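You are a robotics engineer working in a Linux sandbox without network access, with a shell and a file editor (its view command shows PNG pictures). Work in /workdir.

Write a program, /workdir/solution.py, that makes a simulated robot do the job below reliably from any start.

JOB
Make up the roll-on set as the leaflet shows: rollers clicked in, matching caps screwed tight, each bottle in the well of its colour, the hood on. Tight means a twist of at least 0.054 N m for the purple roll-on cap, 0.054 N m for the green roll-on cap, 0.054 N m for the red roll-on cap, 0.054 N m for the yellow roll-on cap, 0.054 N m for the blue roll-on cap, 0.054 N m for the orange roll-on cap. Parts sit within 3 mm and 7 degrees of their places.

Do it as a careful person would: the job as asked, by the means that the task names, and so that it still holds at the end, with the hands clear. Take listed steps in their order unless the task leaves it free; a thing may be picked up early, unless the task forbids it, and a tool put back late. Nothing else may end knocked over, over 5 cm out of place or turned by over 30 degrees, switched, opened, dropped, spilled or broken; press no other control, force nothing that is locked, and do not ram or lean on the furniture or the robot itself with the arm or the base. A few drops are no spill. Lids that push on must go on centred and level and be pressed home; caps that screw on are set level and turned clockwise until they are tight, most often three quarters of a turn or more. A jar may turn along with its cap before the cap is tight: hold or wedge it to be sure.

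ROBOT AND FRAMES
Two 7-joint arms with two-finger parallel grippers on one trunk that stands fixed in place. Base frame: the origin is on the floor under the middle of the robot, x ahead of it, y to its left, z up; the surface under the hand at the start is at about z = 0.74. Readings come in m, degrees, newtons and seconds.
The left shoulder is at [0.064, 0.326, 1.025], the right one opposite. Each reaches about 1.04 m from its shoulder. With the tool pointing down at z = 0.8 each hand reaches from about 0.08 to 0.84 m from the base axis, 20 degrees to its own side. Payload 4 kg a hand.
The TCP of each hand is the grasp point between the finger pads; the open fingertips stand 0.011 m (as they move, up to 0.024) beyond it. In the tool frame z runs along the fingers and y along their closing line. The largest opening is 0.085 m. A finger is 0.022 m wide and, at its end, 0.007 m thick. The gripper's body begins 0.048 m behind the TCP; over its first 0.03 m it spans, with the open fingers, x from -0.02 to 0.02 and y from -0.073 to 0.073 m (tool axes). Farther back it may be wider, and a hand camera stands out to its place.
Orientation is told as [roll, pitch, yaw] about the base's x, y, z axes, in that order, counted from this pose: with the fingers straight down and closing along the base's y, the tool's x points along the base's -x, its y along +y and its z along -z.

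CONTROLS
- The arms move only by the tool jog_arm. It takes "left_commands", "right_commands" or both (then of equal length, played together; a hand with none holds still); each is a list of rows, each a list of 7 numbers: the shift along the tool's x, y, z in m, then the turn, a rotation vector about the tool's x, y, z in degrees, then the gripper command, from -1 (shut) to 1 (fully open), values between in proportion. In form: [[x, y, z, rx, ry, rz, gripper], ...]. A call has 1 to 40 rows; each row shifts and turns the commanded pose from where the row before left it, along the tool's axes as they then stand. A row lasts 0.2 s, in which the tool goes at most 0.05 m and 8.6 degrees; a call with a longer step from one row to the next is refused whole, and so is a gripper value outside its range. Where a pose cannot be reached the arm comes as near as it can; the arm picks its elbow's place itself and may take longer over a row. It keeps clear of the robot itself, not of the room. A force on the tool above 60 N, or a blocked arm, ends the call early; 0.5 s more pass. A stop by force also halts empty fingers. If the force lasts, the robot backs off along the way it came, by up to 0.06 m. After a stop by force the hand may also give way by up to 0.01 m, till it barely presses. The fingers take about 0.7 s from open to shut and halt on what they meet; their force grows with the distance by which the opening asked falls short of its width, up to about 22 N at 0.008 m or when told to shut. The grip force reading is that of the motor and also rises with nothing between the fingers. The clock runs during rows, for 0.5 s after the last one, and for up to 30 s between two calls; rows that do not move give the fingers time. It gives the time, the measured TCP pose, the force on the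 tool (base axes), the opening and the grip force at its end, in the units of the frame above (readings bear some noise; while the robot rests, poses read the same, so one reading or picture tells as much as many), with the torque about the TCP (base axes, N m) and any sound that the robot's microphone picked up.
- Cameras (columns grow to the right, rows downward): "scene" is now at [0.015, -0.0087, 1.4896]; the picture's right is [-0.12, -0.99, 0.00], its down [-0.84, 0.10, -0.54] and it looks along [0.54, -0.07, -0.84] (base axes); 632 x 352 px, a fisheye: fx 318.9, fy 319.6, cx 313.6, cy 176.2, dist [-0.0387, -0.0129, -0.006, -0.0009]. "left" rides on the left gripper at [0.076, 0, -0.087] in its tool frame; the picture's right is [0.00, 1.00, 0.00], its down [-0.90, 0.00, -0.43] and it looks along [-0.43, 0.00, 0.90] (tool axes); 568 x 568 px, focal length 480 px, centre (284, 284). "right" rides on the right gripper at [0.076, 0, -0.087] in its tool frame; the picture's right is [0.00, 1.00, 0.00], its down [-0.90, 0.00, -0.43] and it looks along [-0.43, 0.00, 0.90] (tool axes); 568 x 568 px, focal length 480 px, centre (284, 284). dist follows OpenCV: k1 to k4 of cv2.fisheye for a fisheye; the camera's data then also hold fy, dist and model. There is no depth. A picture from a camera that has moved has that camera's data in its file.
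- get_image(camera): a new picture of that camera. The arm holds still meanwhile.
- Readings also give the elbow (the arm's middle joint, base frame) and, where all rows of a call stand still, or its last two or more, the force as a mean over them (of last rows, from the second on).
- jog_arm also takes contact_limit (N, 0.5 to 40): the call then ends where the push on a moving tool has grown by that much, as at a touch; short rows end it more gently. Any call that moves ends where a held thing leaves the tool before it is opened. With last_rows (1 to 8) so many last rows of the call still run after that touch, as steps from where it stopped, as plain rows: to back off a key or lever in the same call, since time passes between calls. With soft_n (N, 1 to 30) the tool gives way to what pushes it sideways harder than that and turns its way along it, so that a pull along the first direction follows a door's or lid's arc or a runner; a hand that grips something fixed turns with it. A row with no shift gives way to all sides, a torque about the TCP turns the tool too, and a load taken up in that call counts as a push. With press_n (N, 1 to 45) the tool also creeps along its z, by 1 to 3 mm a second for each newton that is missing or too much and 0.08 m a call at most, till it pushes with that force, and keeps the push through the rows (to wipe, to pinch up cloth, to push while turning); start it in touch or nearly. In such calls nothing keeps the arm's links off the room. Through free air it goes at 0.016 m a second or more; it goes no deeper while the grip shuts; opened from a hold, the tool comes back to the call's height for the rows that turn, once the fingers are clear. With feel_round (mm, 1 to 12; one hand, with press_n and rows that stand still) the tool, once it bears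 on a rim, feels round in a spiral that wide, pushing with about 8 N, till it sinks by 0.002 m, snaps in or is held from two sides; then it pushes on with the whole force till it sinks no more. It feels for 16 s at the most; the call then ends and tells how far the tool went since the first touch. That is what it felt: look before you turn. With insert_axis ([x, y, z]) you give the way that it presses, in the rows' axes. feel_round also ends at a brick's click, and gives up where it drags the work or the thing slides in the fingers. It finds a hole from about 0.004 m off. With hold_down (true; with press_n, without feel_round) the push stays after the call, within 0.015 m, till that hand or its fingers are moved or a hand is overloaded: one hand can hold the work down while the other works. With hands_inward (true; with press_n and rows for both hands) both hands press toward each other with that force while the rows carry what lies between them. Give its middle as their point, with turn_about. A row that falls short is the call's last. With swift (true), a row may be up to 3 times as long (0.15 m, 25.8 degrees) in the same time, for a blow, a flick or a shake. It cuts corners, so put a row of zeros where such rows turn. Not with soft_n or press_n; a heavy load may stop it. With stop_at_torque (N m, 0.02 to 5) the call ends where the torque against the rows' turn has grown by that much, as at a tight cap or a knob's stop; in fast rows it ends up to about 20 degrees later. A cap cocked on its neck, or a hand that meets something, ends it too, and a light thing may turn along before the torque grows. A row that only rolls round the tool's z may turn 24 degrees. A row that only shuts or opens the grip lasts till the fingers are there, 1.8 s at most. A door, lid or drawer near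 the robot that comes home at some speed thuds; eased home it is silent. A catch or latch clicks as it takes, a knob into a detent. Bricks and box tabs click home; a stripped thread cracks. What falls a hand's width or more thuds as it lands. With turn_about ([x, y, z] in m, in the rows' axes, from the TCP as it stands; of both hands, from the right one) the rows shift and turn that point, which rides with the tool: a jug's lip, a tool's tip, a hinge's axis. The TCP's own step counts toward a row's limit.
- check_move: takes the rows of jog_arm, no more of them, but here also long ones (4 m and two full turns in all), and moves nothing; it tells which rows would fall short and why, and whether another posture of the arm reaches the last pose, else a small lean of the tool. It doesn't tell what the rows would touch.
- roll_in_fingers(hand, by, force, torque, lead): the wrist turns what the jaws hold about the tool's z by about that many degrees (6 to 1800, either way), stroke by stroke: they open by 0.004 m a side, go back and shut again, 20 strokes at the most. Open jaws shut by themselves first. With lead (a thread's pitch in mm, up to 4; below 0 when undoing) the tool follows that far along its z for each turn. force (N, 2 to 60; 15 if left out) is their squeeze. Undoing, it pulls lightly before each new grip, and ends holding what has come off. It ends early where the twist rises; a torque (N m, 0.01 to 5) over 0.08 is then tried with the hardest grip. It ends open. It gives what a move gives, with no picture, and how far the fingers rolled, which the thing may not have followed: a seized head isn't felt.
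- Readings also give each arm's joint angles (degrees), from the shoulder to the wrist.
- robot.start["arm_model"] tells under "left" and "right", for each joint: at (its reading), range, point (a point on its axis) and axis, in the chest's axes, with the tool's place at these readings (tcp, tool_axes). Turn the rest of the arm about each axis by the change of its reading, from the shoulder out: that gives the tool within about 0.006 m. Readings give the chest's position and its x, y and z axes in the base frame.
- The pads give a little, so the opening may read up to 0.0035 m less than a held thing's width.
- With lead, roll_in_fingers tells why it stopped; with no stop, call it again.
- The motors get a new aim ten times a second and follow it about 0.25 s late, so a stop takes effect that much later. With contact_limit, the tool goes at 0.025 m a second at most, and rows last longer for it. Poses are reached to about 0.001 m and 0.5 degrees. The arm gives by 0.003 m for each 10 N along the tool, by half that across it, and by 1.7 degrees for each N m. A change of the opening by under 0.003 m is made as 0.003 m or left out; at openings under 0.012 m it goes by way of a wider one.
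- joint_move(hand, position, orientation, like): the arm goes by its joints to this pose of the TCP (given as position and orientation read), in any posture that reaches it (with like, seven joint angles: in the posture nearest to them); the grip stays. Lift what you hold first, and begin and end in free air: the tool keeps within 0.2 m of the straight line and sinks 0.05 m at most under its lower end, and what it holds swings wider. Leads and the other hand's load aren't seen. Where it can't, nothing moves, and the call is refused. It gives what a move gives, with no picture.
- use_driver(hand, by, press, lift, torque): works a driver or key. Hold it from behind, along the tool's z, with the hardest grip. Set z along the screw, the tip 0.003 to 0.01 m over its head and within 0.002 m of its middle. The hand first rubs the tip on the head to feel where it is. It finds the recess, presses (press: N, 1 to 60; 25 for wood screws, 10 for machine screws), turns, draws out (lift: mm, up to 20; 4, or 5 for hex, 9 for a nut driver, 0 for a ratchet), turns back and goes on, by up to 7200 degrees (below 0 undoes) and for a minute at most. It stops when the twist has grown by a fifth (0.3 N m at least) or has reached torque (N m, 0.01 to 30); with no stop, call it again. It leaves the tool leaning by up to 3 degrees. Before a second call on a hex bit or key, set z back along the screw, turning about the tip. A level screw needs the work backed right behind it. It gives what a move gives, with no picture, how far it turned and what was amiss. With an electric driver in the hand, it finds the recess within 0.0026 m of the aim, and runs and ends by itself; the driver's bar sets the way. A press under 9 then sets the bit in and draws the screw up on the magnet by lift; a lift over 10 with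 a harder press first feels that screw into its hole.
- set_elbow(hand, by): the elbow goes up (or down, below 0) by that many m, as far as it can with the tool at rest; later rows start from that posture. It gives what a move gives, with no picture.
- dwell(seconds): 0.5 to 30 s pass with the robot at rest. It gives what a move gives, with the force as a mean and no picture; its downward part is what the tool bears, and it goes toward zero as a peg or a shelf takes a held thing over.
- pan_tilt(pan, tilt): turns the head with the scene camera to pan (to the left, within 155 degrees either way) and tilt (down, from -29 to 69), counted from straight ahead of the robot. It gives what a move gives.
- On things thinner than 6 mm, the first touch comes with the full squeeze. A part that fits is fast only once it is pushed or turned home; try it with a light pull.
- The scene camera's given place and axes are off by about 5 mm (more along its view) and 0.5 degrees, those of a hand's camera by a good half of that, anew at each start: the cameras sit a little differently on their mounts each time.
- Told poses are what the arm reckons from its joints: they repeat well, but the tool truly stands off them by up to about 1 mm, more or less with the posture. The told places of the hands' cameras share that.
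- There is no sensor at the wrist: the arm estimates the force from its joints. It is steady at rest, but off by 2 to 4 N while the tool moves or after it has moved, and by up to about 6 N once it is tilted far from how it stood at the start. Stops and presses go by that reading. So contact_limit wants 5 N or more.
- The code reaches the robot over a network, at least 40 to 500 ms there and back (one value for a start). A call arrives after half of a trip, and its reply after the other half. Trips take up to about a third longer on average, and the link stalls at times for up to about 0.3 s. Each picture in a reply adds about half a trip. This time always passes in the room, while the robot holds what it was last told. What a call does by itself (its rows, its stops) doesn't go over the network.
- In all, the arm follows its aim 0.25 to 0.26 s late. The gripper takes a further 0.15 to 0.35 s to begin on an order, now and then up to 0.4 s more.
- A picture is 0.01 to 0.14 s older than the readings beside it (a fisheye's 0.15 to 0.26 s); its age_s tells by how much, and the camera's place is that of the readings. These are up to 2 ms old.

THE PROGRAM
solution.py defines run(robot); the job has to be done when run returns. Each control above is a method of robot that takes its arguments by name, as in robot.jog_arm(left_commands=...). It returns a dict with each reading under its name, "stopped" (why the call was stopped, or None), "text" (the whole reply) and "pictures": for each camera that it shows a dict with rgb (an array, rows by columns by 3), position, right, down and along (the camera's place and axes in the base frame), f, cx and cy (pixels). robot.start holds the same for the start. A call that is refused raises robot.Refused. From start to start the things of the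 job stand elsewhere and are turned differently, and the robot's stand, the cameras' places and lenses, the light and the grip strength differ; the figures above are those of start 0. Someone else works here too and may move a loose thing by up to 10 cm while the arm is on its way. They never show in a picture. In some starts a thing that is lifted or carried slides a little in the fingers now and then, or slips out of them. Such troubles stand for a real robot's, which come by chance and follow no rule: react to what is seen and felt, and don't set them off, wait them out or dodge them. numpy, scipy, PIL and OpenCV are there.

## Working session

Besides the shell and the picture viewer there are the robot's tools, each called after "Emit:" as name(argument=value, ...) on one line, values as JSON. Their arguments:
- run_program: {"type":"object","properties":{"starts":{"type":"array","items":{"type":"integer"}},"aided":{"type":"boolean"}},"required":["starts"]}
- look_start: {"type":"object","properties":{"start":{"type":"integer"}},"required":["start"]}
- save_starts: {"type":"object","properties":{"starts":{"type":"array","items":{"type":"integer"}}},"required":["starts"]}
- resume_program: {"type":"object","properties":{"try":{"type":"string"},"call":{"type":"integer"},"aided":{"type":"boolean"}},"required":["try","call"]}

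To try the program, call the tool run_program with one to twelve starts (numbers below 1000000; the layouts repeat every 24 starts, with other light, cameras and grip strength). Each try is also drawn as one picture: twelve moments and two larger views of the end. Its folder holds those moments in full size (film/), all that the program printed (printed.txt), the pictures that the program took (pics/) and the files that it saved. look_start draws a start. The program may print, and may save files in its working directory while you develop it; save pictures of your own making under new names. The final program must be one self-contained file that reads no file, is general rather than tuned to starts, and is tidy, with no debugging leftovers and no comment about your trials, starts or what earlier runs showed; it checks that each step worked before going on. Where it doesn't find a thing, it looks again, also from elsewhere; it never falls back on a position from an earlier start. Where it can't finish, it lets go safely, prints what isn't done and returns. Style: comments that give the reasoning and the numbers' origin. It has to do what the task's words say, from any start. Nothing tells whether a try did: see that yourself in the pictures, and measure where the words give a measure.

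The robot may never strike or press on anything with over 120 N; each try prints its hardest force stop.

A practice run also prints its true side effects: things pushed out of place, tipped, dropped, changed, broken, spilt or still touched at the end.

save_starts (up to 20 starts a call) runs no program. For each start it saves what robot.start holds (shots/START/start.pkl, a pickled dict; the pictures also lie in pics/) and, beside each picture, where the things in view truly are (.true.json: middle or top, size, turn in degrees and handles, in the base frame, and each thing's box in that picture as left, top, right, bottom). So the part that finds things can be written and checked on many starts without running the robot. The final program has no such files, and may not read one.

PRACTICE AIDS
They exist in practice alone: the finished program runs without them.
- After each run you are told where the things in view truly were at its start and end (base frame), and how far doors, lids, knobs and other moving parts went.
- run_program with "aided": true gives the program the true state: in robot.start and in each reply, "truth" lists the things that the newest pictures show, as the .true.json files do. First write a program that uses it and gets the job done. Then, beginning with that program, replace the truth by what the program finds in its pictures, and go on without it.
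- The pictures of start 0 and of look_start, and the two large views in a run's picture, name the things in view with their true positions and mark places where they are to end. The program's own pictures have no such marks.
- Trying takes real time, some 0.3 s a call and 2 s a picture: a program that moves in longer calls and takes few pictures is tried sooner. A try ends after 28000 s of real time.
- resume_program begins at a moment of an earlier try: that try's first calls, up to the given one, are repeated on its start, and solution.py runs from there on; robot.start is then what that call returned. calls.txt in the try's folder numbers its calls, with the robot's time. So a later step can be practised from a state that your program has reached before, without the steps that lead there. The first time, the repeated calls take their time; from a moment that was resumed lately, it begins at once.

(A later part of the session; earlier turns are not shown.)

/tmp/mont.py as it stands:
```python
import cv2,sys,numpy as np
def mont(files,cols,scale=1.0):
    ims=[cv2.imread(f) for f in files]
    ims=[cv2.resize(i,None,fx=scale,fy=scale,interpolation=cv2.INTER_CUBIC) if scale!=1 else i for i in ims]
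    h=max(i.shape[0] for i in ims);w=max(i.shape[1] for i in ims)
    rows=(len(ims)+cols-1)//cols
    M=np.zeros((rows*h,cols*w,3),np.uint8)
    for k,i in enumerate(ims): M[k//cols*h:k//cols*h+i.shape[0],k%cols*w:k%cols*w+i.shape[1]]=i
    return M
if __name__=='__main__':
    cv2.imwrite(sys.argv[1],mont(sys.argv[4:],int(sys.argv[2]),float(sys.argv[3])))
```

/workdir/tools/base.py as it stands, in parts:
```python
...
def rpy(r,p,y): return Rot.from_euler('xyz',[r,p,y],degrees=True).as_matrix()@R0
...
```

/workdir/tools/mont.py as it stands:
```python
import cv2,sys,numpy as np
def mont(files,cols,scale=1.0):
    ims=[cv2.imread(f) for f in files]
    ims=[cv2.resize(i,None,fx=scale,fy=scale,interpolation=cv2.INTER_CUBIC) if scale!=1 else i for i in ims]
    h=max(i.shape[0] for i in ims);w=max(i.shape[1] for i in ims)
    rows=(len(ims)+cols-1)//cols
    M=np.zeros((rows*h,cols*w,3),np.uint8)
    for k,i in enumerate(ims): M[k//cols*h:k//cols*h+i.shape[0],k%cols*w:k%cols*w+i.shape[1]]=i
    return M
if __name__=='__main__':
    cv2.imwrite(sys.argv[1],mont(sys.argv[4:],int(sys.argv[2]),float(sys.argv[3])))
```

Emit:
run_program(starts=[0], aided=true)

```text
start 0: the program ran to its end; ended at 38 s after 27 calls; force stops 0; side effects: none; picture: runs/003_start0/film.png
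truly, at the start (base frame, m): dark wooden plinth middle [0.635, 0.033, 0.747], turned -80.0 degrees; bamboo well block middle [0.381, -0.014, 0.755], turned 92.0 degrees; purple lavender roll-on bottle middle [0.491, 0.045, 0.771], turned -160.0 degrees; green tea tree roll-on bottle middle [0.746, 0.183, 0.771], turned 131.0 degrees; red rosehip roll-on bottle middle [0.657, 0.281, 0.771], turned -136.0 degrees; yellow chamomile roll-on bottle middle [0.559, -0.008, 0.771], turned -81.0 degrees; blue juniper roll-on bottle middle [0.515, 0.149, 0.771], turned 110.0 degrees; orange neroli roll-on bottle middle [0.714, 0.243, 0.771], turned 38.0 degrees; clear display hood middle [0.748, 0.01, 0.794], turned -94.0 degrees; white roller insert middle [0.764, -0.155, 0.747], turned 47.0 degrees; white roller insert middle [0.674, -0.119, 0.746], turned -174.0 degrees; white roller insert middle [0.609, -0.114, 0.746], turned 29.0 degrees; white roller insert middle [0.39, -0.17, 0.746], turned 80.0 degrees; white roller insert middle [0.784, -0.239, 0.746], turned 87.0 degrees; white roller insert middle [0.493, 0.091, 0.747], turned -102.0 degrees; purple roll-on cap middle [0.457, -0.225, 0.75], turned 156.0 degrees
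truly, at the end (base frame, m): dark wooden plinth middle [0.635, 0.033, 0.747], turned -80.0 degrees; bamboo well block middle [0.378, -0.011, 0.755], turned 92.0 degrees; purple lavender roll-on bottle middle [0.491, 0.045, 0.771], turned -160.0 degrees; green tea tree roll-on bottle middle [0.746, 0.183, 0.771], turned 131.0 degrees; red rosehip roll-on bottle middle [0.657, 0.281, 0.771], turned -136.0 degrees; yellow chamomile roll-on bottle middle [0.559, -0.008, 0.771], turned -81.0 degrees; blue juniper roll-on bottle middle [0.515, 0.149, 0.771], turned 110.0 degrees; orange neroli roll-on bottle middle [0.714, 0.243, 0.771], turned 38.0 degrees; clear display hood middle [0.748, 0.01, 0.794], turned -94.0 degrees; white roller insert middle [0.764, -0.155, 0.747], turned 47.0 degrees; white roller insert middle [0.674, -0.119, 0.746], turned -174.0 degrees; white roller insert middle [0.609, -0.114, 0.746], turned 29.0 degrees; white roller insert middle [0.493, 0.091, 0.747], turned -102.0 degrees; purple roll-on cap middle [0.457, -0.225, 0.75], turned 156.0 degrees; green roll-on cap middle [0.627, 0.221, 0.75], turned -141.0 degrees; red roll-on cap middle [0.497, 0.312, 0.75], turned -44.0 degrees
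 'right_orientation', 'right_wrist_force', 'right_moment', 'right_width', 'right_grasp_force', 'right_joint angles', 'right_elbow', "right joints allow a turn about the tool's z of", 'chest position', 'chest axes', 'head pan, tilt', 'truth', 'pictures'])
move right [0.62 0.03 1.05] err mm [ 1.5  0.5 -0.9] ang 0.59 F [2.2, -1.7, -1.4] w 0.085 None [] t 4.1
move right [0.74 0.12 1.04] err mm [-0.7 -0.2  0.5] ang 0.33 F [1.2, -1.3, -0.7] w 0.085 None [] t 6.5
move right [ 0.74 -0.04  1.04] err mm [0.  0.9 0.4] ang 0.22 F [2.3, -2.3, 1.1] w 0.085 None [] t 9.6
move right [ 0.74 -0.04  0.93] err mm [-0.2  0.7 -0.2] ang 0.1 F [1.8, -1.7, 1.4] w 0.085 None [] t 11.8
move right [0.74 0.12 0.93] err mm [ 0.4 -1.9  0.9] ang 0.28 F [0.9, -0.5, -0.3] w 0.085 None [] t 14.8
move right [ 0.6 -0.1  1. ] err mm [ 0.1  0.1 -1.8] ang 0.5 F [1.2, -0.5, 3.2] w 0.085 None [] t 18.4
move right [ 0.66 -0.2   0.86] err mm [ 0.9 -0.7  0.9] ang 0.25 F [0.7, -2.0, 1.2] w 0.085 None [] t 20.2
move right [ 0.42 -0.2   0.8 ] err mm [-1.   0.9  0.2] ang 0.45 F [0.6, -0.4, 2.6] w 0.085 None [] t 23.1
move right [ 0.38 -0.16  0.78] err mm [0.2 0.7 0.2] ang 0.17 F [3.0, -1.4, 5.0] w 0.0854 None [] t 24.8
move right [ 0.38 -0.16  0.88] err mm [ 1.4 -1.2 -1. ] ang 0.36 F [0.1, -1.0, -0.3] w 0.085 None [] t 27.5
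move right [ 0.38  -0.014  0.85 ] err mm [-1.4 -0.3  1.1] ang 0.42 F [2.9, -0.4, 1.9] w 0.085 None [] t 29.9
move right [0.49  0.045 0.84 ] err mm [ 0.9  0.7 -0.5] ang 0.22 F [0.8, -1.7, 0.3] w 0.085 None [] t 32.9
move right [0.63  0.033 0.88 ] err mm [-0.6 -1.  -0.4] ang 0.14 F [0.2, -2.6, 0.8] w 0.085 None [] t 35.2
move right [0.63  0.033 0.95 ] err mm [ 0.5  0.8 -0.1] ang 0.17 F [1.5, -0.9, 0.3] w 0.085 None [] t 37.8
t: 37.8
left_position: [0.4676, 0.2752, 1.0656]
left_orientation: [0.0, 0.0, 0.0]
left_wrist_force: [0.2, 0.0, -0.1]
left_moment: [0.08, -0.04, 0.0]
left_width: 0.085
left_grasp_force: 0.0
left_joint angles: [136.7, -45.0, 80.6, 88.1, 44.7, 98.0, 128.0]
left_elbow: [0.2799, 0.5231, 1.3271]
right_position: [0.6305, 0.0338, 0.9499]
right_orientation: [0.1, -0.1, -0.1]
right_wrist_force: [1.5, -0.9, 0.3]
right_moment: [0.26, 0.19, 0.11]
right_width: 0.085
right_grasp_force: 0.1
right_joint angles: [27.1, 61.3, -27.4, 26.3, 23.9, 94.8, 141.1]
right_elbow: [0.39, -0.168, 1.2301]
right joints allow a turn about the tool's z of: [330.0, -30.0]
chest position: [0.0002, 0.0, 1.0247]
chest axes: [[1.0, 0.0, 0.0], [0.0, 1.0, 0.0], [0.0, 0.0, 1.0]]
head pan, tilt: [-6.9, 57.3]
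```

```bash
cd /workdir; ls runs/003_start0 runs/003_start0/pics; head -c 3000 runs/003_start0/printed.txt | tail -c 1500;echo; cat runs/003_start0/calls.txt | cut -c1-200 | head -8; cd runs/003_start0; python3 ../../tools/mont.py /tmp/m.png 2 1.5 L0.png L1.png L2.png L3.png; python3 ../../tools/mont.py /tmp/m2.png 3 1.1 plate.png cap.png roller.png block.png bottle.png plinth.png hood.png L4.png
```

```text
runs/003_start0:
L0.pkl
L0.png
L1.pkl
L1.png
L2.pkl
L2.png
L3.pkl
L3.png
L4.pkl
L4.png
block.pkl
block.png
bottle.pkl
bottle.png
calls.txt
cap.pkl
cap.png
film
film.png
hood.pkl
hood.png
pics
plate.pkl
plate.png
plinth.pkl
plinth.png
printed.txt
roller.pkl
roller.png
solution.py

runs/003_start0/pics:
000_left.json
000_left.png
000_right.json
000_right.png
000_scene.json
000_scene.png
003_right.json
003_right.png
006_right.json
006_right.png
008_right.json
008_right.png
011_right.json
011_right.png
013_right.json
013_right.png
017_right.json
017_right.png
019_right.json
019_right.png
022_right.json
022_right.png
026_right.json
026_right.png
028_right.json
028_right.png
031_right.json
031_right.png
033_right.json
033_right.png
': 47.0, 'tilt': 90, 'foot_top_z': [0.738, 0.755]}, {'name': 'white roller insert', 'centre': [0.674, -0.119, 0.746], 'size': [0.013, 0.013, 0.019], 'yaw': -174.0, 'tilt': 90, 'foot_top_z': [0.74, 0.753]}, {'name': 'white roller insert', 'centre': [0.609, -0.114, 0.746], 'size': [0.013, 0.013, 0.019], 'yaw': 29.0, 'tilt': 90, 'foot_top_z': [0.74, 0.753]}, {'name': 'white roller insert', 'centre': [0.39, -0.17, 0.746], 'size': [0.013, 0.013, 0.019], 'yaw': 80.0, 'tilt': 90, 'foot_top_z': [0.74, 0.753]}, {'name': 'white roller insert', 'centre': [0.784, -0.239, 0.746], 'size': [0.013, 0.013, 0.019], 'yaw': 87.0, 'tilt': 90, 'foot_top_z': [0.74,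 0.753]}, {'name': 'white roller insert', 'centre': [0.493, 0.091, 0.747], 'size': [0.013, 0.013, 0.019], 'yaw': -102.0, 'tilt': 90, 'foot_top_z': [0.739, 0.754]}, {'name': 'purple roll-on cap', 'centre': [0.457, -0.225, 0.75], 'size': [0.02, 0.02, 0.025], 'yaw': 156.0, 'tilt': 90, 'foot_top_z': [0.74, 0.76]}]
move right [ 0.5  -0.2   1.05] err mm [-0.2 -0.9 -0.1] ang 0.24 F [0.9, 0.1, 1.8] w 0.085 None [] t 1.7
t: 1.7
left_position: [0.4676, 0.2756, 1.0656]
left_orientation: [0.0, 0.0, 0.0]
left_wrist_force: [0.1, 0.1, -0.1]
left_moment: [0.0, 0.0, -0.02]
left_width: 0.085
left_grasp_force: 0.1
left_joint angles: [136.6, -45.0, 80.6, 88.1, 44.7, 98.0, 128.0]
left_elbow: [0.2801, 0.5238, 1.3271]
right_position: [0.4998, -0.2009, 1.0499]
right_orientation: [0.2, 0.1, 0.1]
right_wrist_force: [0.9, 0.1, 1.8]
right_moment: [-0.01, 0.16, 0.08]
1 1.7 s jog_arm
2 4.1 s jog_arm
3 4.5 s get_image
4 6.5 s jog_arm
5 6.8 s get_image
6 9.6 s jog_arm
7 9.9 s get_image
8 11.8 s jog_arm
```

View /tmp/m.png

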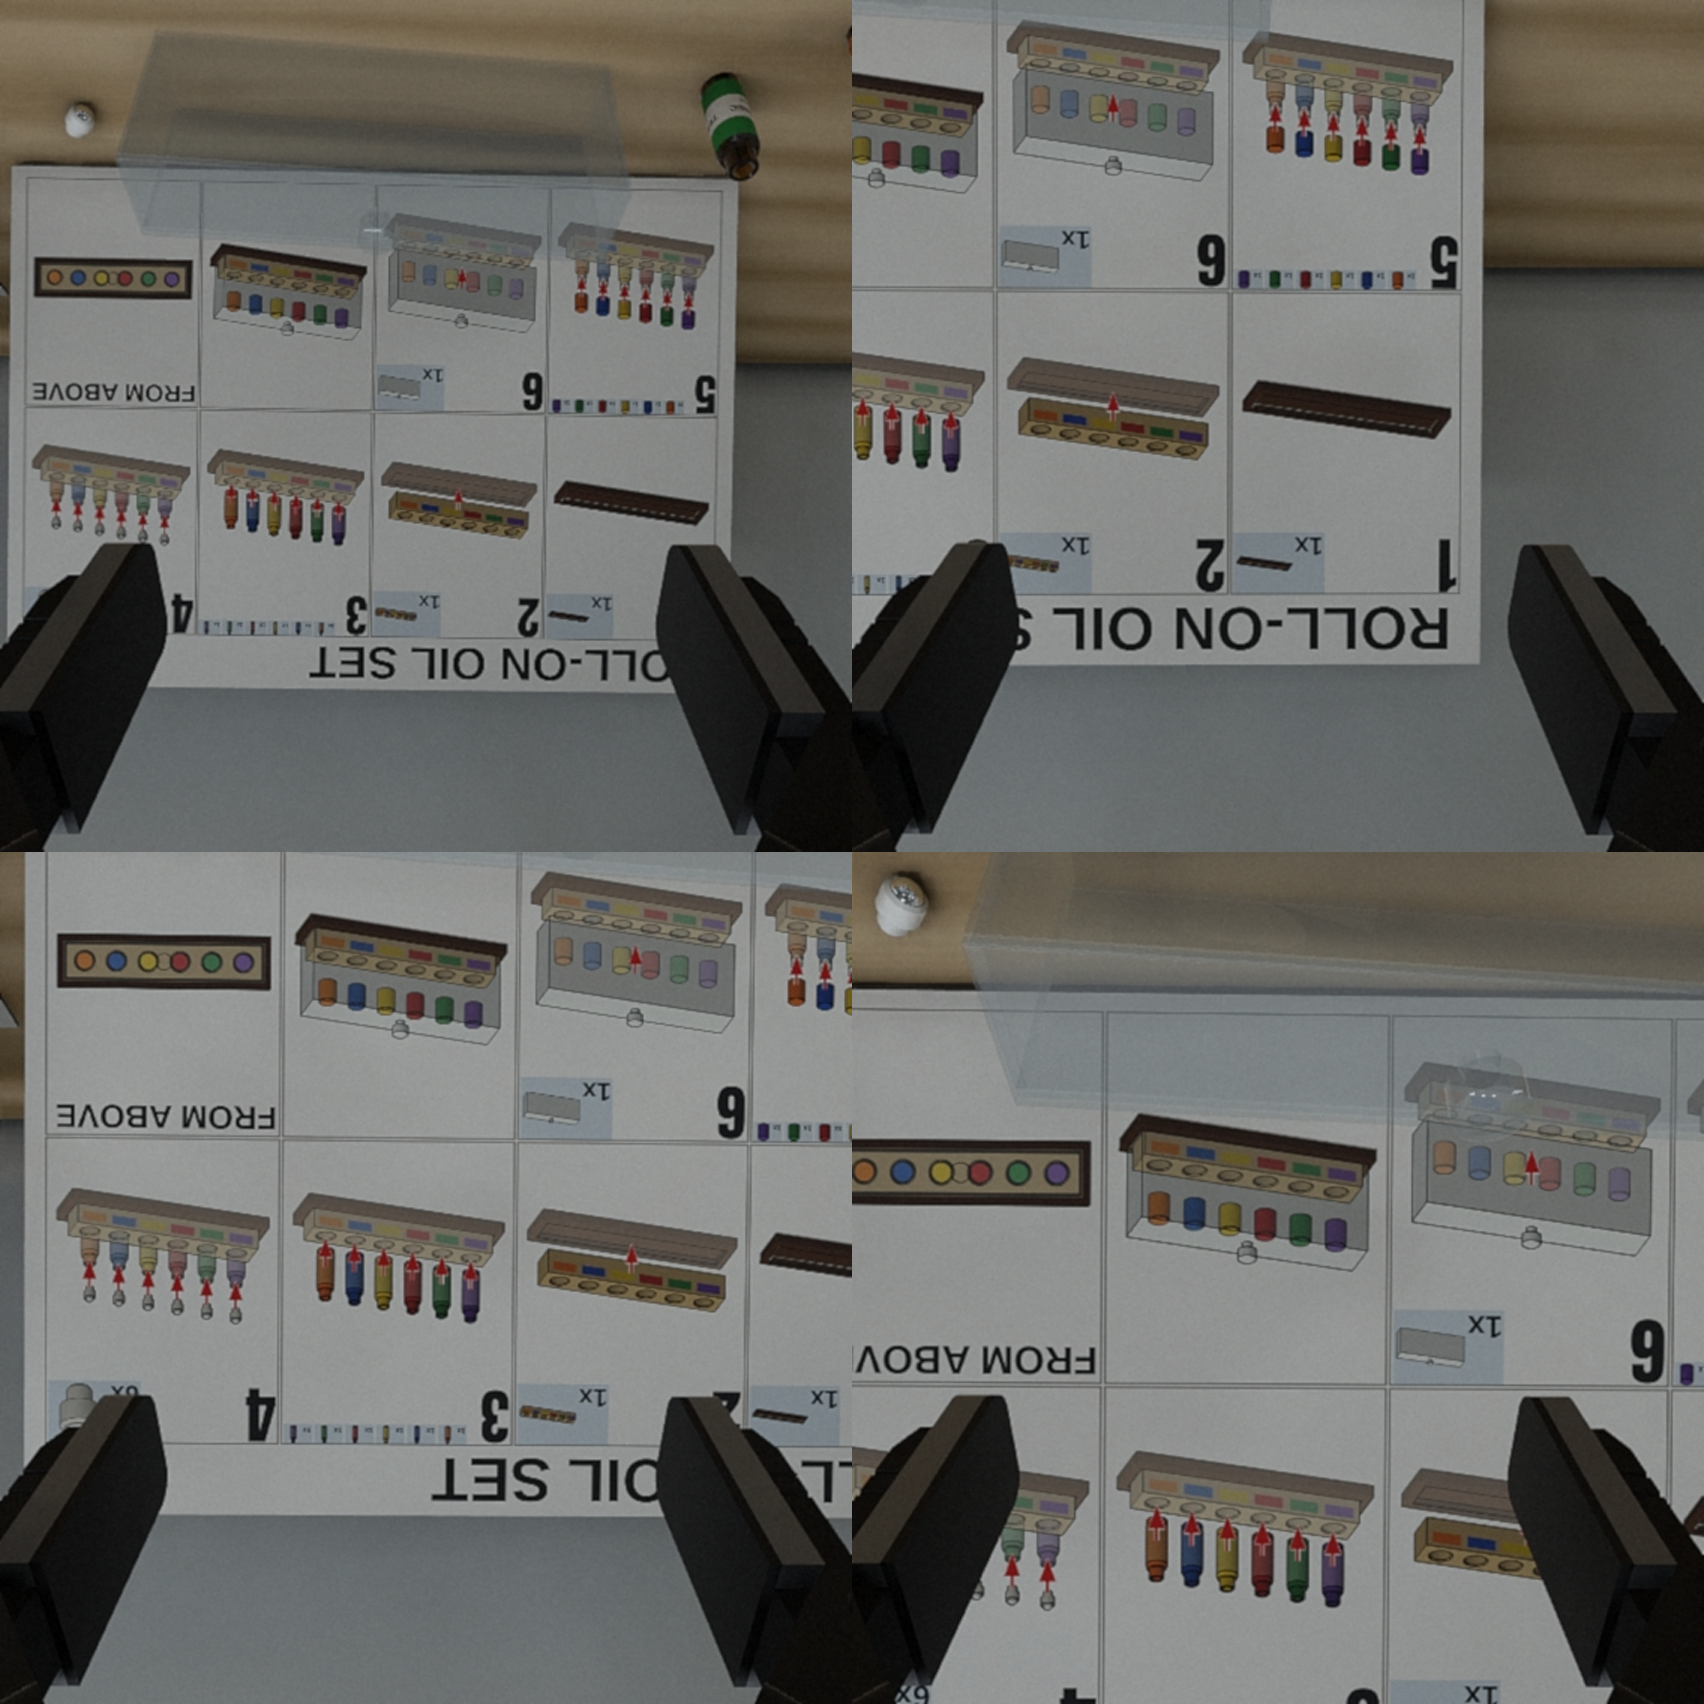

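View /tmp/m2.png

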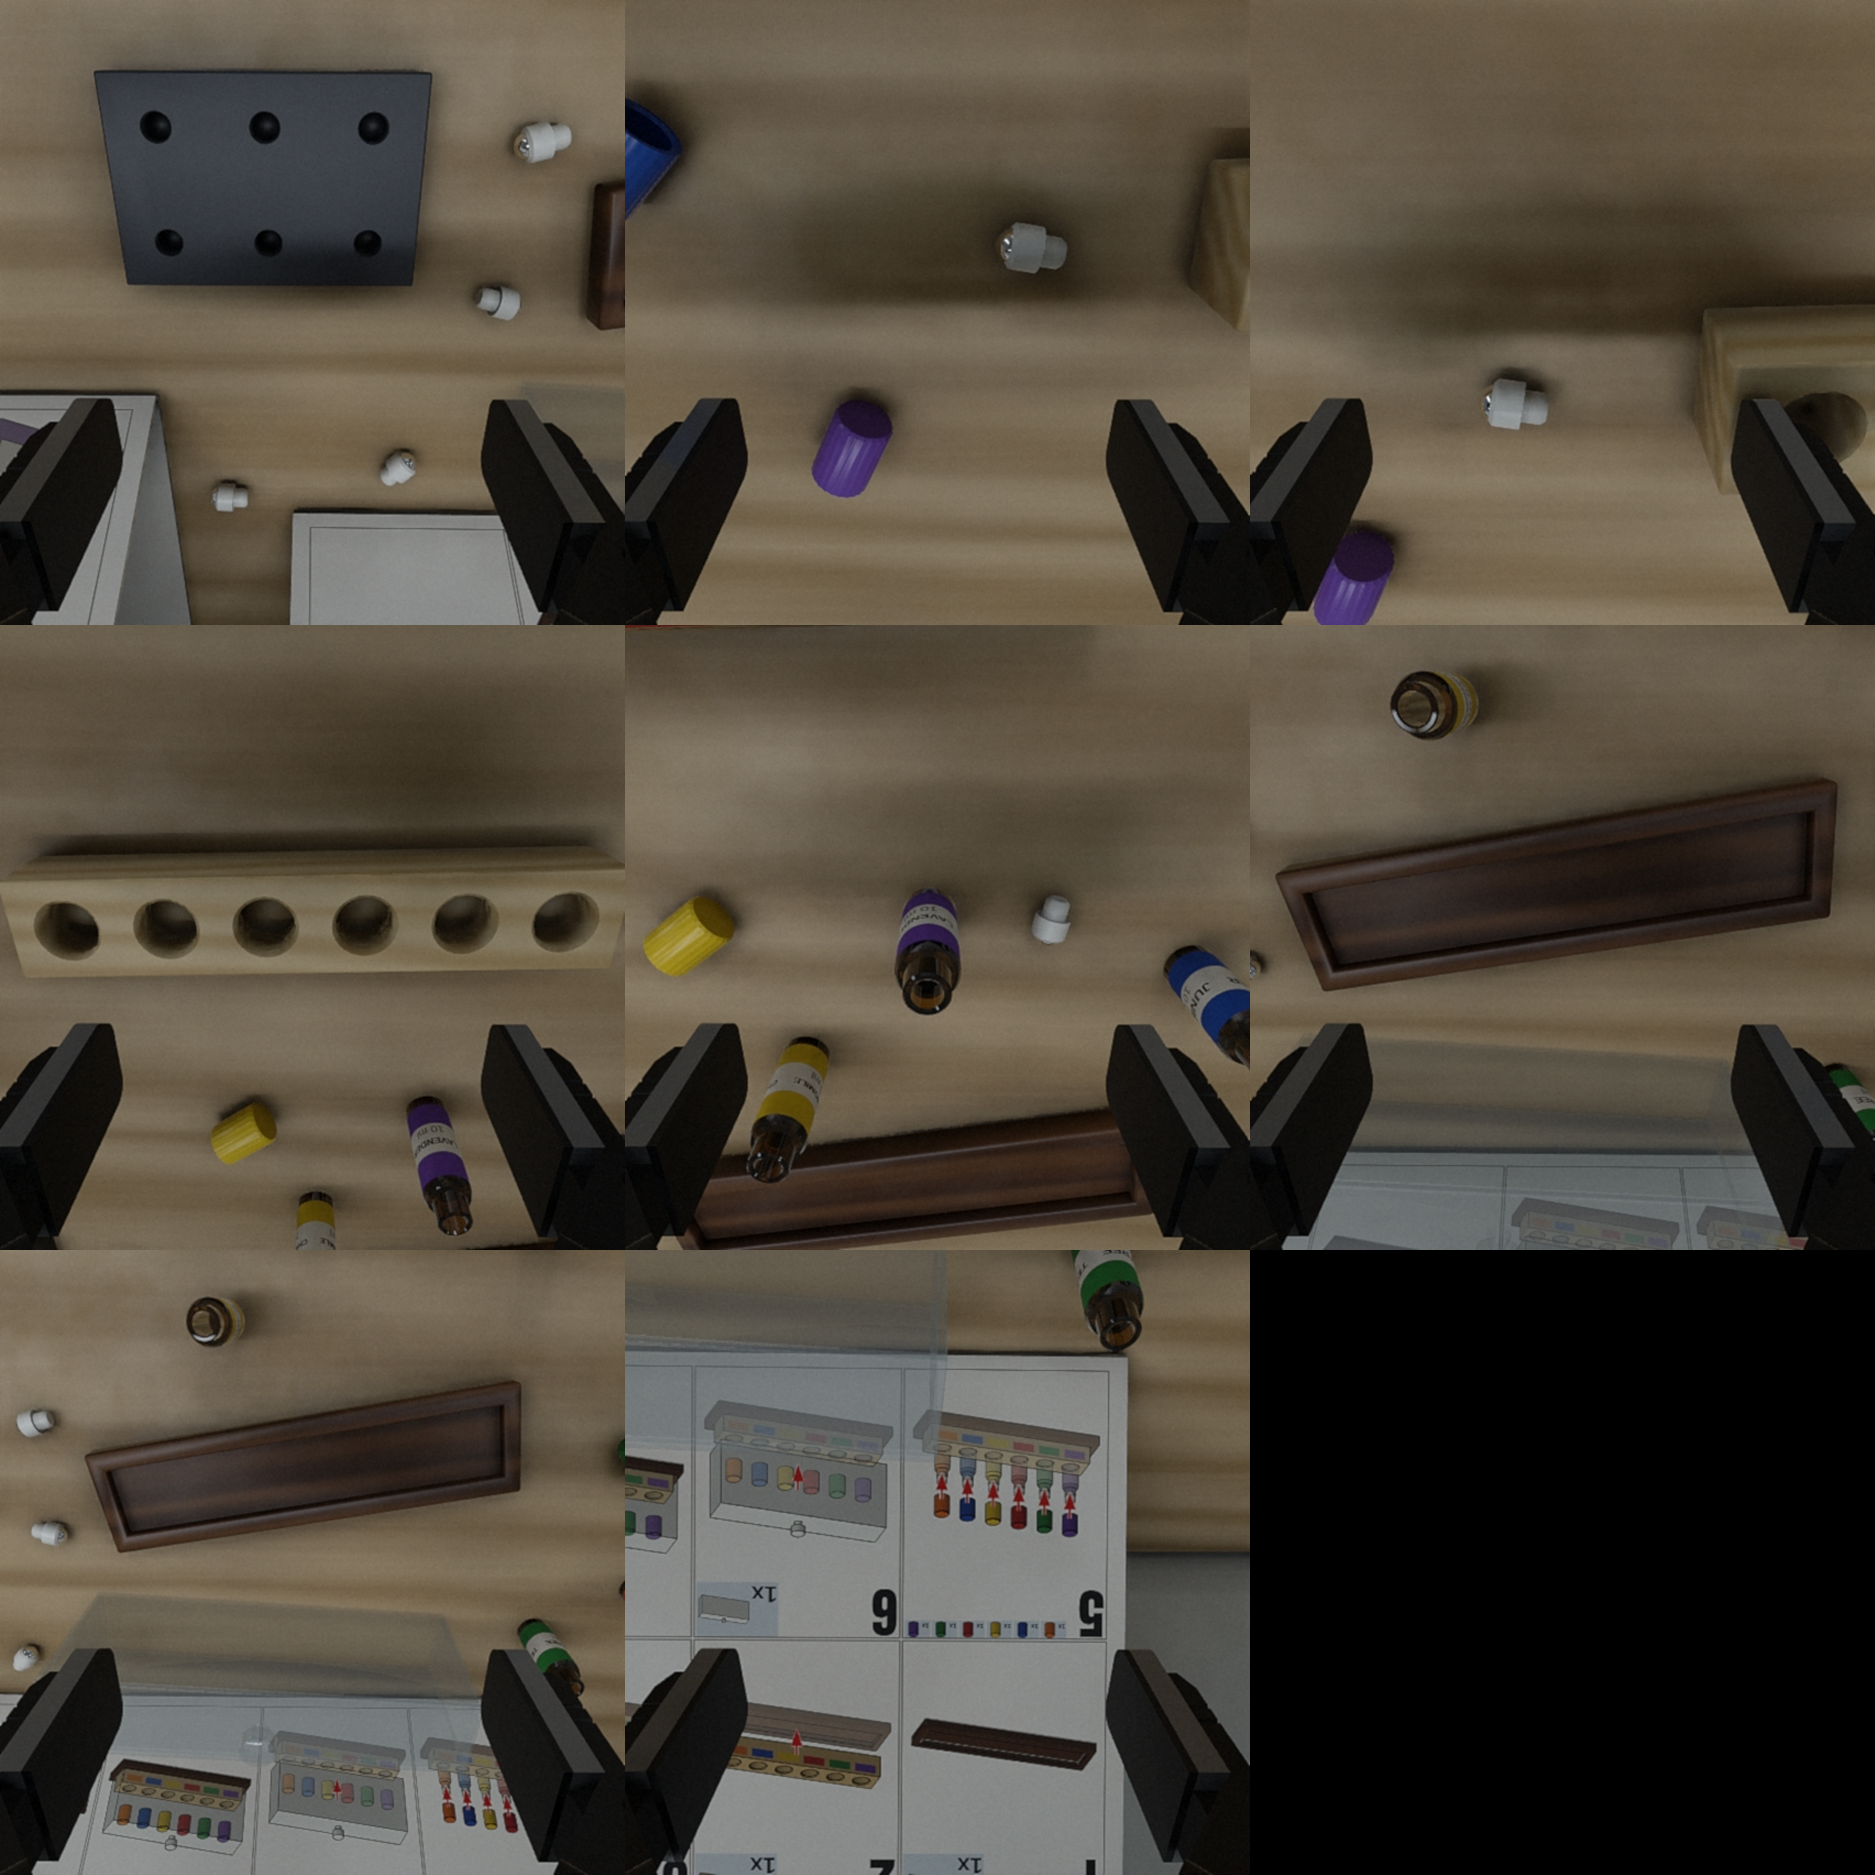

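View /workdir/runs/003_start0/film.png

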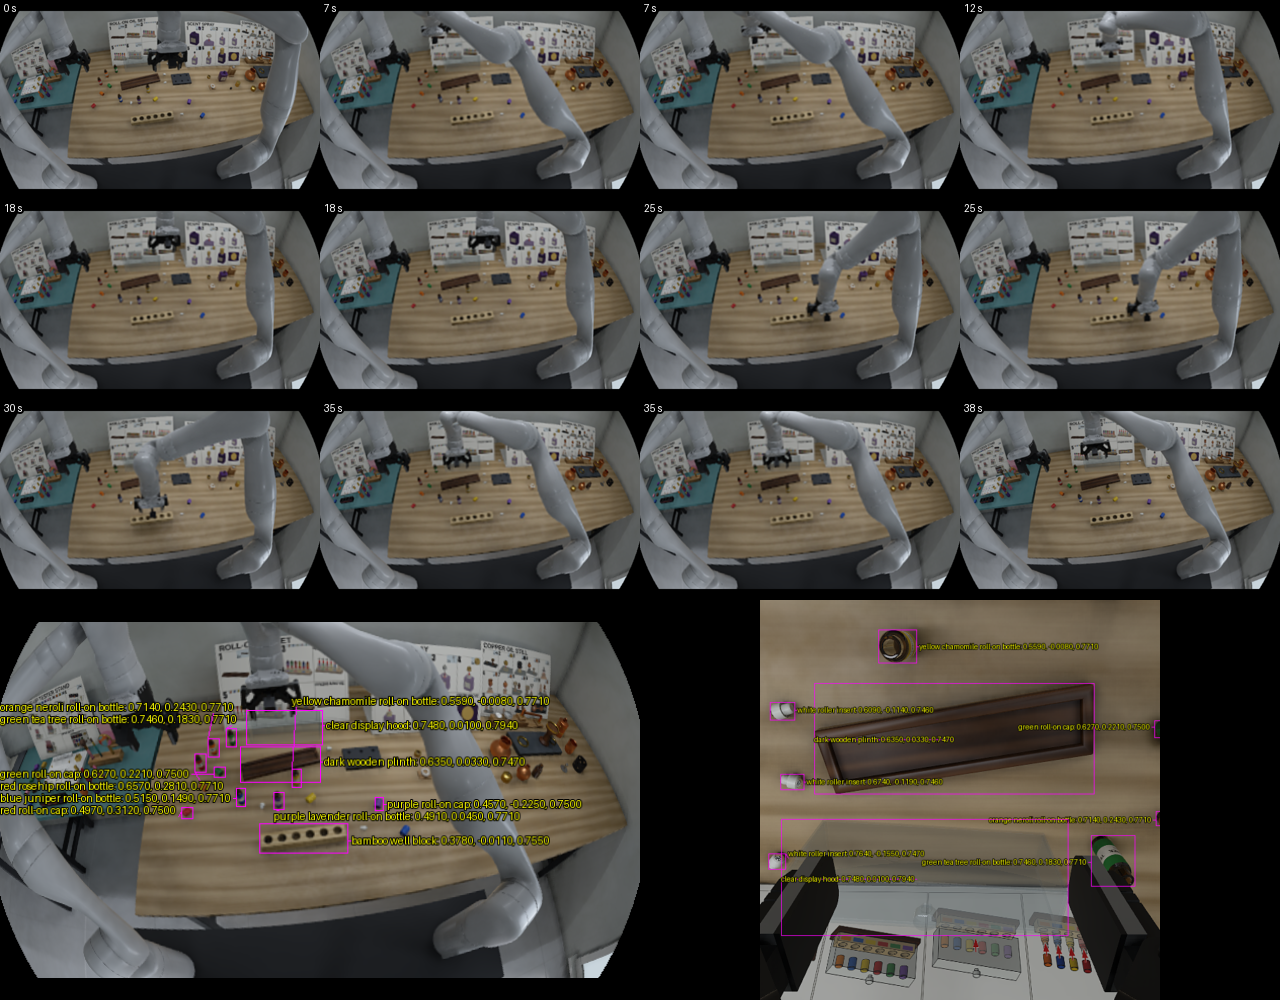

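```bash
cd /workdir; ls -la runs/003_start0/film; python3 - <<'E'
import json,pickle
for s in range(12):
    d=json.load(open(f'shots/{s}/pics/000_scene.true.json'))
    st=pickle.load(open(f'shots/{s}/start.pkl','rb'))
    p=st['pictures']
    print(s,d['things'][0]['foot_top_z'],d['things'][0]['size'],d['things'][1]['size'],p['left']['f'],p['right']['f'],p['left']['cx'],p['left']['cy'],p['left']['rgb'].shape,st['left_position'],st['right_position'],st['left_joint angles'],st['right_joint angles'])
E
python3 -c "import numba" ; python3 -c "import torch"; python3 -c "import mujoco"; python3 -c "import sklearn";  pip list 2>/dev/null | head -50; free -g
```

```text
total 2796
drwxr-xr-x 2 agent agent   4096 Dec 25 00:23 .
drwxr-xr-x 4 agent agent   4096 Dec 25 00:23 ..
-rw-r--r-- 1 agent agent 250146 Jan  1  1970 00_0s.png
-rw-r--r-- 1 agent agent 237032 Jan  1  1970 01_7s.png
-rw-r--r-- 1 agent agent 237032 Jan  1  1970 02_7s.png
-rw-r--r-- 1 agent agent 232189 Jan  1  1970 03_12s.png
-rw-r--r-- 1 agent agent 232437 Jan  1  1970 04_18s.png
-rw-r--r-- 1 agent agent 232437 Jan  1  1970 05_18s.png
-rw-r--r-- 1 agent agent 229528 Jan  1  1970 06_25s.png
-rw-r--r-- 1 agent agent 229528 Jan  1  1970 07_25s.png
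-rw-r--r-- 1 agent agent 225757 Jan  1  1970 08_30s.png
-rw-r--r-- 1 agent agent 235721 Jan  1  1970 09_35s.png
-rw-r--r-- 1 agent agent 235721 Jan  1  1970 10_35s.png
-rw-r--r-- 1 agent agent 251724 Jan  1  1970 11_38s.png
0 [0.74, 0.754] [0.236, 0.06, 0.014] [0.216, 0.038, 0.03] 480.4 480.4 284.0 284.0 (568, 568, 3) [0.4676, 0.2756, 1.0657] [0.451, -0.0886, 1.0372] [136.6, -45.0, 80.6, 88.1, 44.7, 98.0, 128.0] [12.6, 24.1, -29.0, 80.8, 11.7, 78.1, 138.2]
1 [0.74, 0.754] [0.236, 0.06, 0.014] [0.216, 0.038, 0.03] 480.4 480.4 284.0 284.0 (568, 568, 3) [0.4929, 0.2281, 1.0067] [0.4879, -0.2398, 1.0434] [-10.4, 24.4, -34.7, 87.7, 14.2, 72.3, 153.7] [-27.3, 30.8, -64.5, 83.7, 27.8, 82.7, 142.5]
2 [0.74, 0.754] [0.236, 0.06, 0.014] [0.216, 0.038, 0.03] 480.4 480.4 284.0 284.0 (568, 568, 3) [0.4853, 0.2447, 1.0609] [0.5145, -0.1747, 1.0248] [-5.7, 18.9, -24.0, 82.6, 7.7, 80.0, 161.5] [-8.1, 31.4, -45.9, 77.8, 22.3, 80.0, 142.7]
3 [0.74, 0.754] [0.236, 0.06, 0.014] [0.216, 0.038, 0.03] 480.4 480.4 284.0 284.0 (568, 568, 3) [0.4985, 0.217, 1.0573] [0.5489, -0.3037, 0.9818] [-13.7, 25.6, -44.3, 78.9, 17.8, 82.4, 149.9] [-29.6, 40.2, -60.3, 81.1, 34.9, 78.6, 148.5]
4 [0.74, 0.754] [0.236, 0.06, 0.014] [0.216, 0.038, 0.03] 480.4 480.4 284.0 284.0 (568, 568, 3) [0.4162, 0.1959, 1.0815] [0.4987, -0.2156, 0.9891] [-26.6, 19.9, -65.6, 87.9, 18.3, 83.9, 140.4] [-20.0, 33.2, -56.6, 87.7, 28.3, 74.5, 140.1]
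5 [0.74, 0.754] [0.236, 0.06, 0.014] [0.216, 0.038, 0.03] 480.4 480.4 284.0 284.0 (568, 568, 3) [0.506, 0.3786, 0.9791] [0.5159, -0.1702, 1.0099] [36.8, 35.9, 71.7, 92.8, -34.9, 77.1, -140.2] [-5.3, 31.1, -41.1, 79.3, 20.3, 77.1, 143.8]
6 [0.74, 0.754] [0.236, 0.06, 0.014] [0.216, 0.038, 0.03] 480.4 480.4 284.0 284.0 (568, 568, 3) [0.4426, 0.1232, 1.0451] [0.4798, -0.2555, 1.0243] [7.0, 20.7, -30.6, 84.3, 10.6, 77.9, 141.8] [-34.5, 37.7, -78.2, 88.2, 37.0, 84.2, 134.9]
7 [0.74, 0.754] [0.236, 0.06, 0.014] [0.216, 0.038, 0.03] 480.4 480.4 284.0 284.0 (568, 568, 3) [0.4513, 0.3031, 1.0671] [0.4472, -0.1097, 1.0719] [-46.4, 39.4, -93.3, 88.3, 39.7, 93.3, 135.2] [10.4, 21.0, -28.5, 78.5, 9.9, 82.9, 141.4]
8 [0.74, 0.754] [0.236, 0.06, 0.014] [0.216, 0.038, 0.03] 480.4 480.4 284.0 284.0 (568, 568, 3) [0.4103, 0.208, 1.0802] [0.4493, -0.1008, 1.039] [-12.0, 11.3, -38.1, 90.1, 7.1, 80.9, 153.3] [10.3, 23.0, -30.0, 82.2, 11.5, 77.8, 139.1]
9 [0.74, 0.754] [0.236, 0.06, 0.014] [0.216, 0.038, 0.03] 480.4 480.4 284.0 284.0 (568, 568, 3) [0.5185, 0.1631, 0.9974] [0.511, -0.1845, 1.0293] [-3.3, 31.7, -38.9, 80.0, 20.0, 75.2, 143.6] [-9.8, 30.3, -46.3, 78.6, 21.7, 80.1, 143.9]
10 [0.74, 0.754] [0.236, 0.06, 0.014] [0.216, 0.038, 0.03] 480.4 480.4 284.0 284.0 (568, 568, 3) [0.5106, 0.1886, 0.9996] [0.4266, -0.1705, 1.0604] [-7.0, 29.5, -39.2, 83.0, 19.0, 74.1, 146.2] [-9.4, 17.7, -44.5, 88.2, 12.5, 79.3, 144.0]
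11 [0.74, 0.754] [0.236, 0.06, 0.014] [0.216, 0.038, 0.03] 480.4 480.4 284.0 284.0 (568, 568, 3) [0.4387, 0.1369, 1.043] [0.465, -0.2816, 1.0321] [0.0, 20.9, -38.4, 86.3, 13.1, 77.5, 140.5] [-41.1, 37.9, -83.7, 90.5, 37.8, 85.7, 135.7]
               total        used        free      shared  buff/cache   available
Mem:               3           0           3           0           0           3
Swap:              0           0           0Traceback (most recent call last):
  File "<string>", line 1, in <module>
    import numba
ModuleNotFoundError: No module named 'numba'
Traceback (most recent call last):
  File "<string>", line 1, in <module>
    import torch
ModuleNotFoundError: No module named 'torch'
Traceback (most recent call last):
  File "<string>", line 1, in <module>
    import sklearn
ModuleNotFoundError: No module named 'sklearn'
```

```bash
cd /workdir; python3 - <<'E'
import pickle,sys,cv2,numpy as np
sys.path.insert(0,'tools')
from base import *
crops=[]
for s in range(12):
    st=pickle.load(open(f'shots/{s}/start.pkl','rb'))
    for h in ('left','right'):
        p=st['pictures'][h]; R=rpy(*st[h+'_orientation']); t=np.array(st[h+'_position'])
        C=np.array([p['right'],p['down'],p['along']]).T
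        print(s,h,np.round(R.T@(np.array(p['position'])-t)*1000,1),np.round((R.T@C).T.ravel(),4))
    im=st['pictures']['right']['rgb'][:,:,::-1]
    crops.append(np.clip((im[330:568]/255.)**0.6*255,0,255).astype(np.uint8))
M=np.vstack([np.hstack(crops[i:i+3]) for i in range(0,12,3)])
cv2.imwrite('/tmp/m.png',M)
E
```

```text
0 left [ 75.6   0.3 -85.6] [-5.000e-04  1.000e+00 -1.700e-03 -9.026e-01 -1.200e-03 -4.304e-01
 -4.304e-01  1.200e-03  9.026e-01]
0 right [ 77.1  -0.4 -87.1] [-1.700e-03  1.000e+00 -1.300e-03 -9.025e-01 -2.100e-03 -4.308e-01
 -4.308e-01  3.000e-04  9.025e-01]
1 left [ 76.5   0.8 -85.6] [ 1.500e-03  1.000e+00 -7.000e-04 -9.036e-01  1.100e-03 -4.282e-01
 -4.282e-01  1.300e-03  9.036e-01]
1 right [ 75.7  -0.8 -86.9] [ 3.000e-04  1.000e+00 -8.000e-04 -9.033e-01 -1.000e-04 -4.291e-01
 -4.291e-01  9.000e-04  9.033e-01]
2 left [ 76.7  -0.3 -85.8] [ 1.700e-03  1.000e+00 -6.000e-04 -9.024e-01  1.400e-03 -4.310e-01
 -4.310e-01  1.300e-03  9.024e-01]
2 right [ 76.2   0.8 -86.9] [ 1.300e-03  1.000e+00 -8.000e-04 -9.027e-01  9.000e-04 -4.305e-01
 -4.305e-01  1.300e-03  9.027e-01]
3 left [ 76.3  -0.7 -85.6] [-3.000e-04  1.000e+00 -5.000e-04 -9.024e-01 -5.000e-04 -4.308e-01
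 -4.308e-01  3.000e-04  9.024e-01]
3 right [ 76.7   1.3 -87.1] [-1.000e-04  1.000e+00 -5.000e-04 -9.024e-01 -3.000e-04 -4.309e-01
 -4.309e-01  5.000e-04  9.024e-01]
4 left [ 76.5   0.6 -85.5] [-2.000e-04  1.000e+00  1.600e-03 -9.038e-01  5.000e-04 -4.279e-01
 -4.279e-01 -1.600e-03  9.038e-01]
4 right [ 75.6  -0.8 -87. ] [ 2.000e-04  1.000e+00  1.100e-03 -9.038e-01  7.000e-04 -4.279e-01
 -4.279e-01 -1.000e-03  9.038e-01]
5 left [ 76.    0.  -85.5] [ 4.000e-04  1.000e+00 -2.000e-03 -9.029e-01 -5.000e-04 -4.300e-01
 -4.300e-01  2.000e-03  9.029e-01]
5 right [ 76.9  -0.5 -86.9] [-7.000e-04  1.000e+00 -1.300e-03 -9.024e-01 -1.300e-03 -4.309e-01
 -4.309e-01  8.000e-04  9.024e-01]
6 left [ 76.4  -0.7 -85.5] [ 2.000e-04  1.000e+00 -4.000e-04 -9.016e-01  0.000e+00 -4.324e-01
 -4.324e-01  4.000e-04  9.016e-01]
6 right [ 76.4   0.7 -87.1] [ 1.000e-04  1.000e+00 -7.000e-04 -9.017e-01 -2.000e-04 -4.322e-01
 -4.322e-01  6.000e-04  9.017e-01]
7 left [ 75.8   0.4 -85.5] [-7.000e-04  1.000e+00 -3.000e-04 -9.029e-01 -7.000e-04 -4.299e-01
 -4.299e-01 -1.000e-04  9.029e-01]
7 right [ 76.4  -0.8 -86.8] [-1.000e-04  1.000e+00  3.000e-04 -9.030e-01 -0.000e+00 -4.298e-01
 -4.298e-01 -3.000e-04  9.030e-01]
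8 left [ 75.9   0.2 -86. ] [ 1.200e-03  1.000e+00 -1.400e-03 -9.031e-01  4.000e-04 -4.295e-01
 -4.295e-01  1.700e-03  9.031e-01]
8 right [ 76.5  -0.7 -86.8] [ 2.400e-03  1.000e+00 -9.000e-04 -9.023e-01  1.800e-03 -4.310e-01
 -4.310e-01  1.800e-03  9.023e-01]
9 left [ 76.8   0.  -85.5] [ 1.000e-04  1.000e+00  4.000e-04 -9.030e-01  3.000e-04 -4.296e-01
 -4.296e-01 -2.000e-04  9.030e-01]
9 right [ 75.7   0.4 -87.3] [ 1.200e-03  1.000e+00 -1.000e-04 -9.025e-01  9.000e-04 -4.307e-01
 -4.307e-01  6.000e-04  9.025e-01]
10 left [ 76.6  -0.4 -86. ] [ 7.000e-04  1.000e+00 -6.000e-04 -9.025e-01  3.000e-04 -4.308e-01
 -4.308e-01  9.000e-04  9.025e-01]
10 right [ 76.4   0.9 -86.8] [ 1.000e-03  1.000e+00  7.000e-04 -9.025e-01  1.100e-03 -4.308e-01
 -4.308e-01 -3.000e-04  9.025e-01]
11 left [ 75.8  -0.7 -85.3] [ 4.000e-04  1.000e+00  5.000e-04 -9.027e-01  5.000e-04 -4.304e-01
 -4.304e-01 -3.000e-04  9.027e-01]
11 right [ 77.2   0.1 -87. ] [-3.000e-04  1.000e+00  3.000e-04 -9.033e-01 -1.000e-04 -4.289e-01
 -4.289e-01 -4.000e-04  9.033e-01]
```

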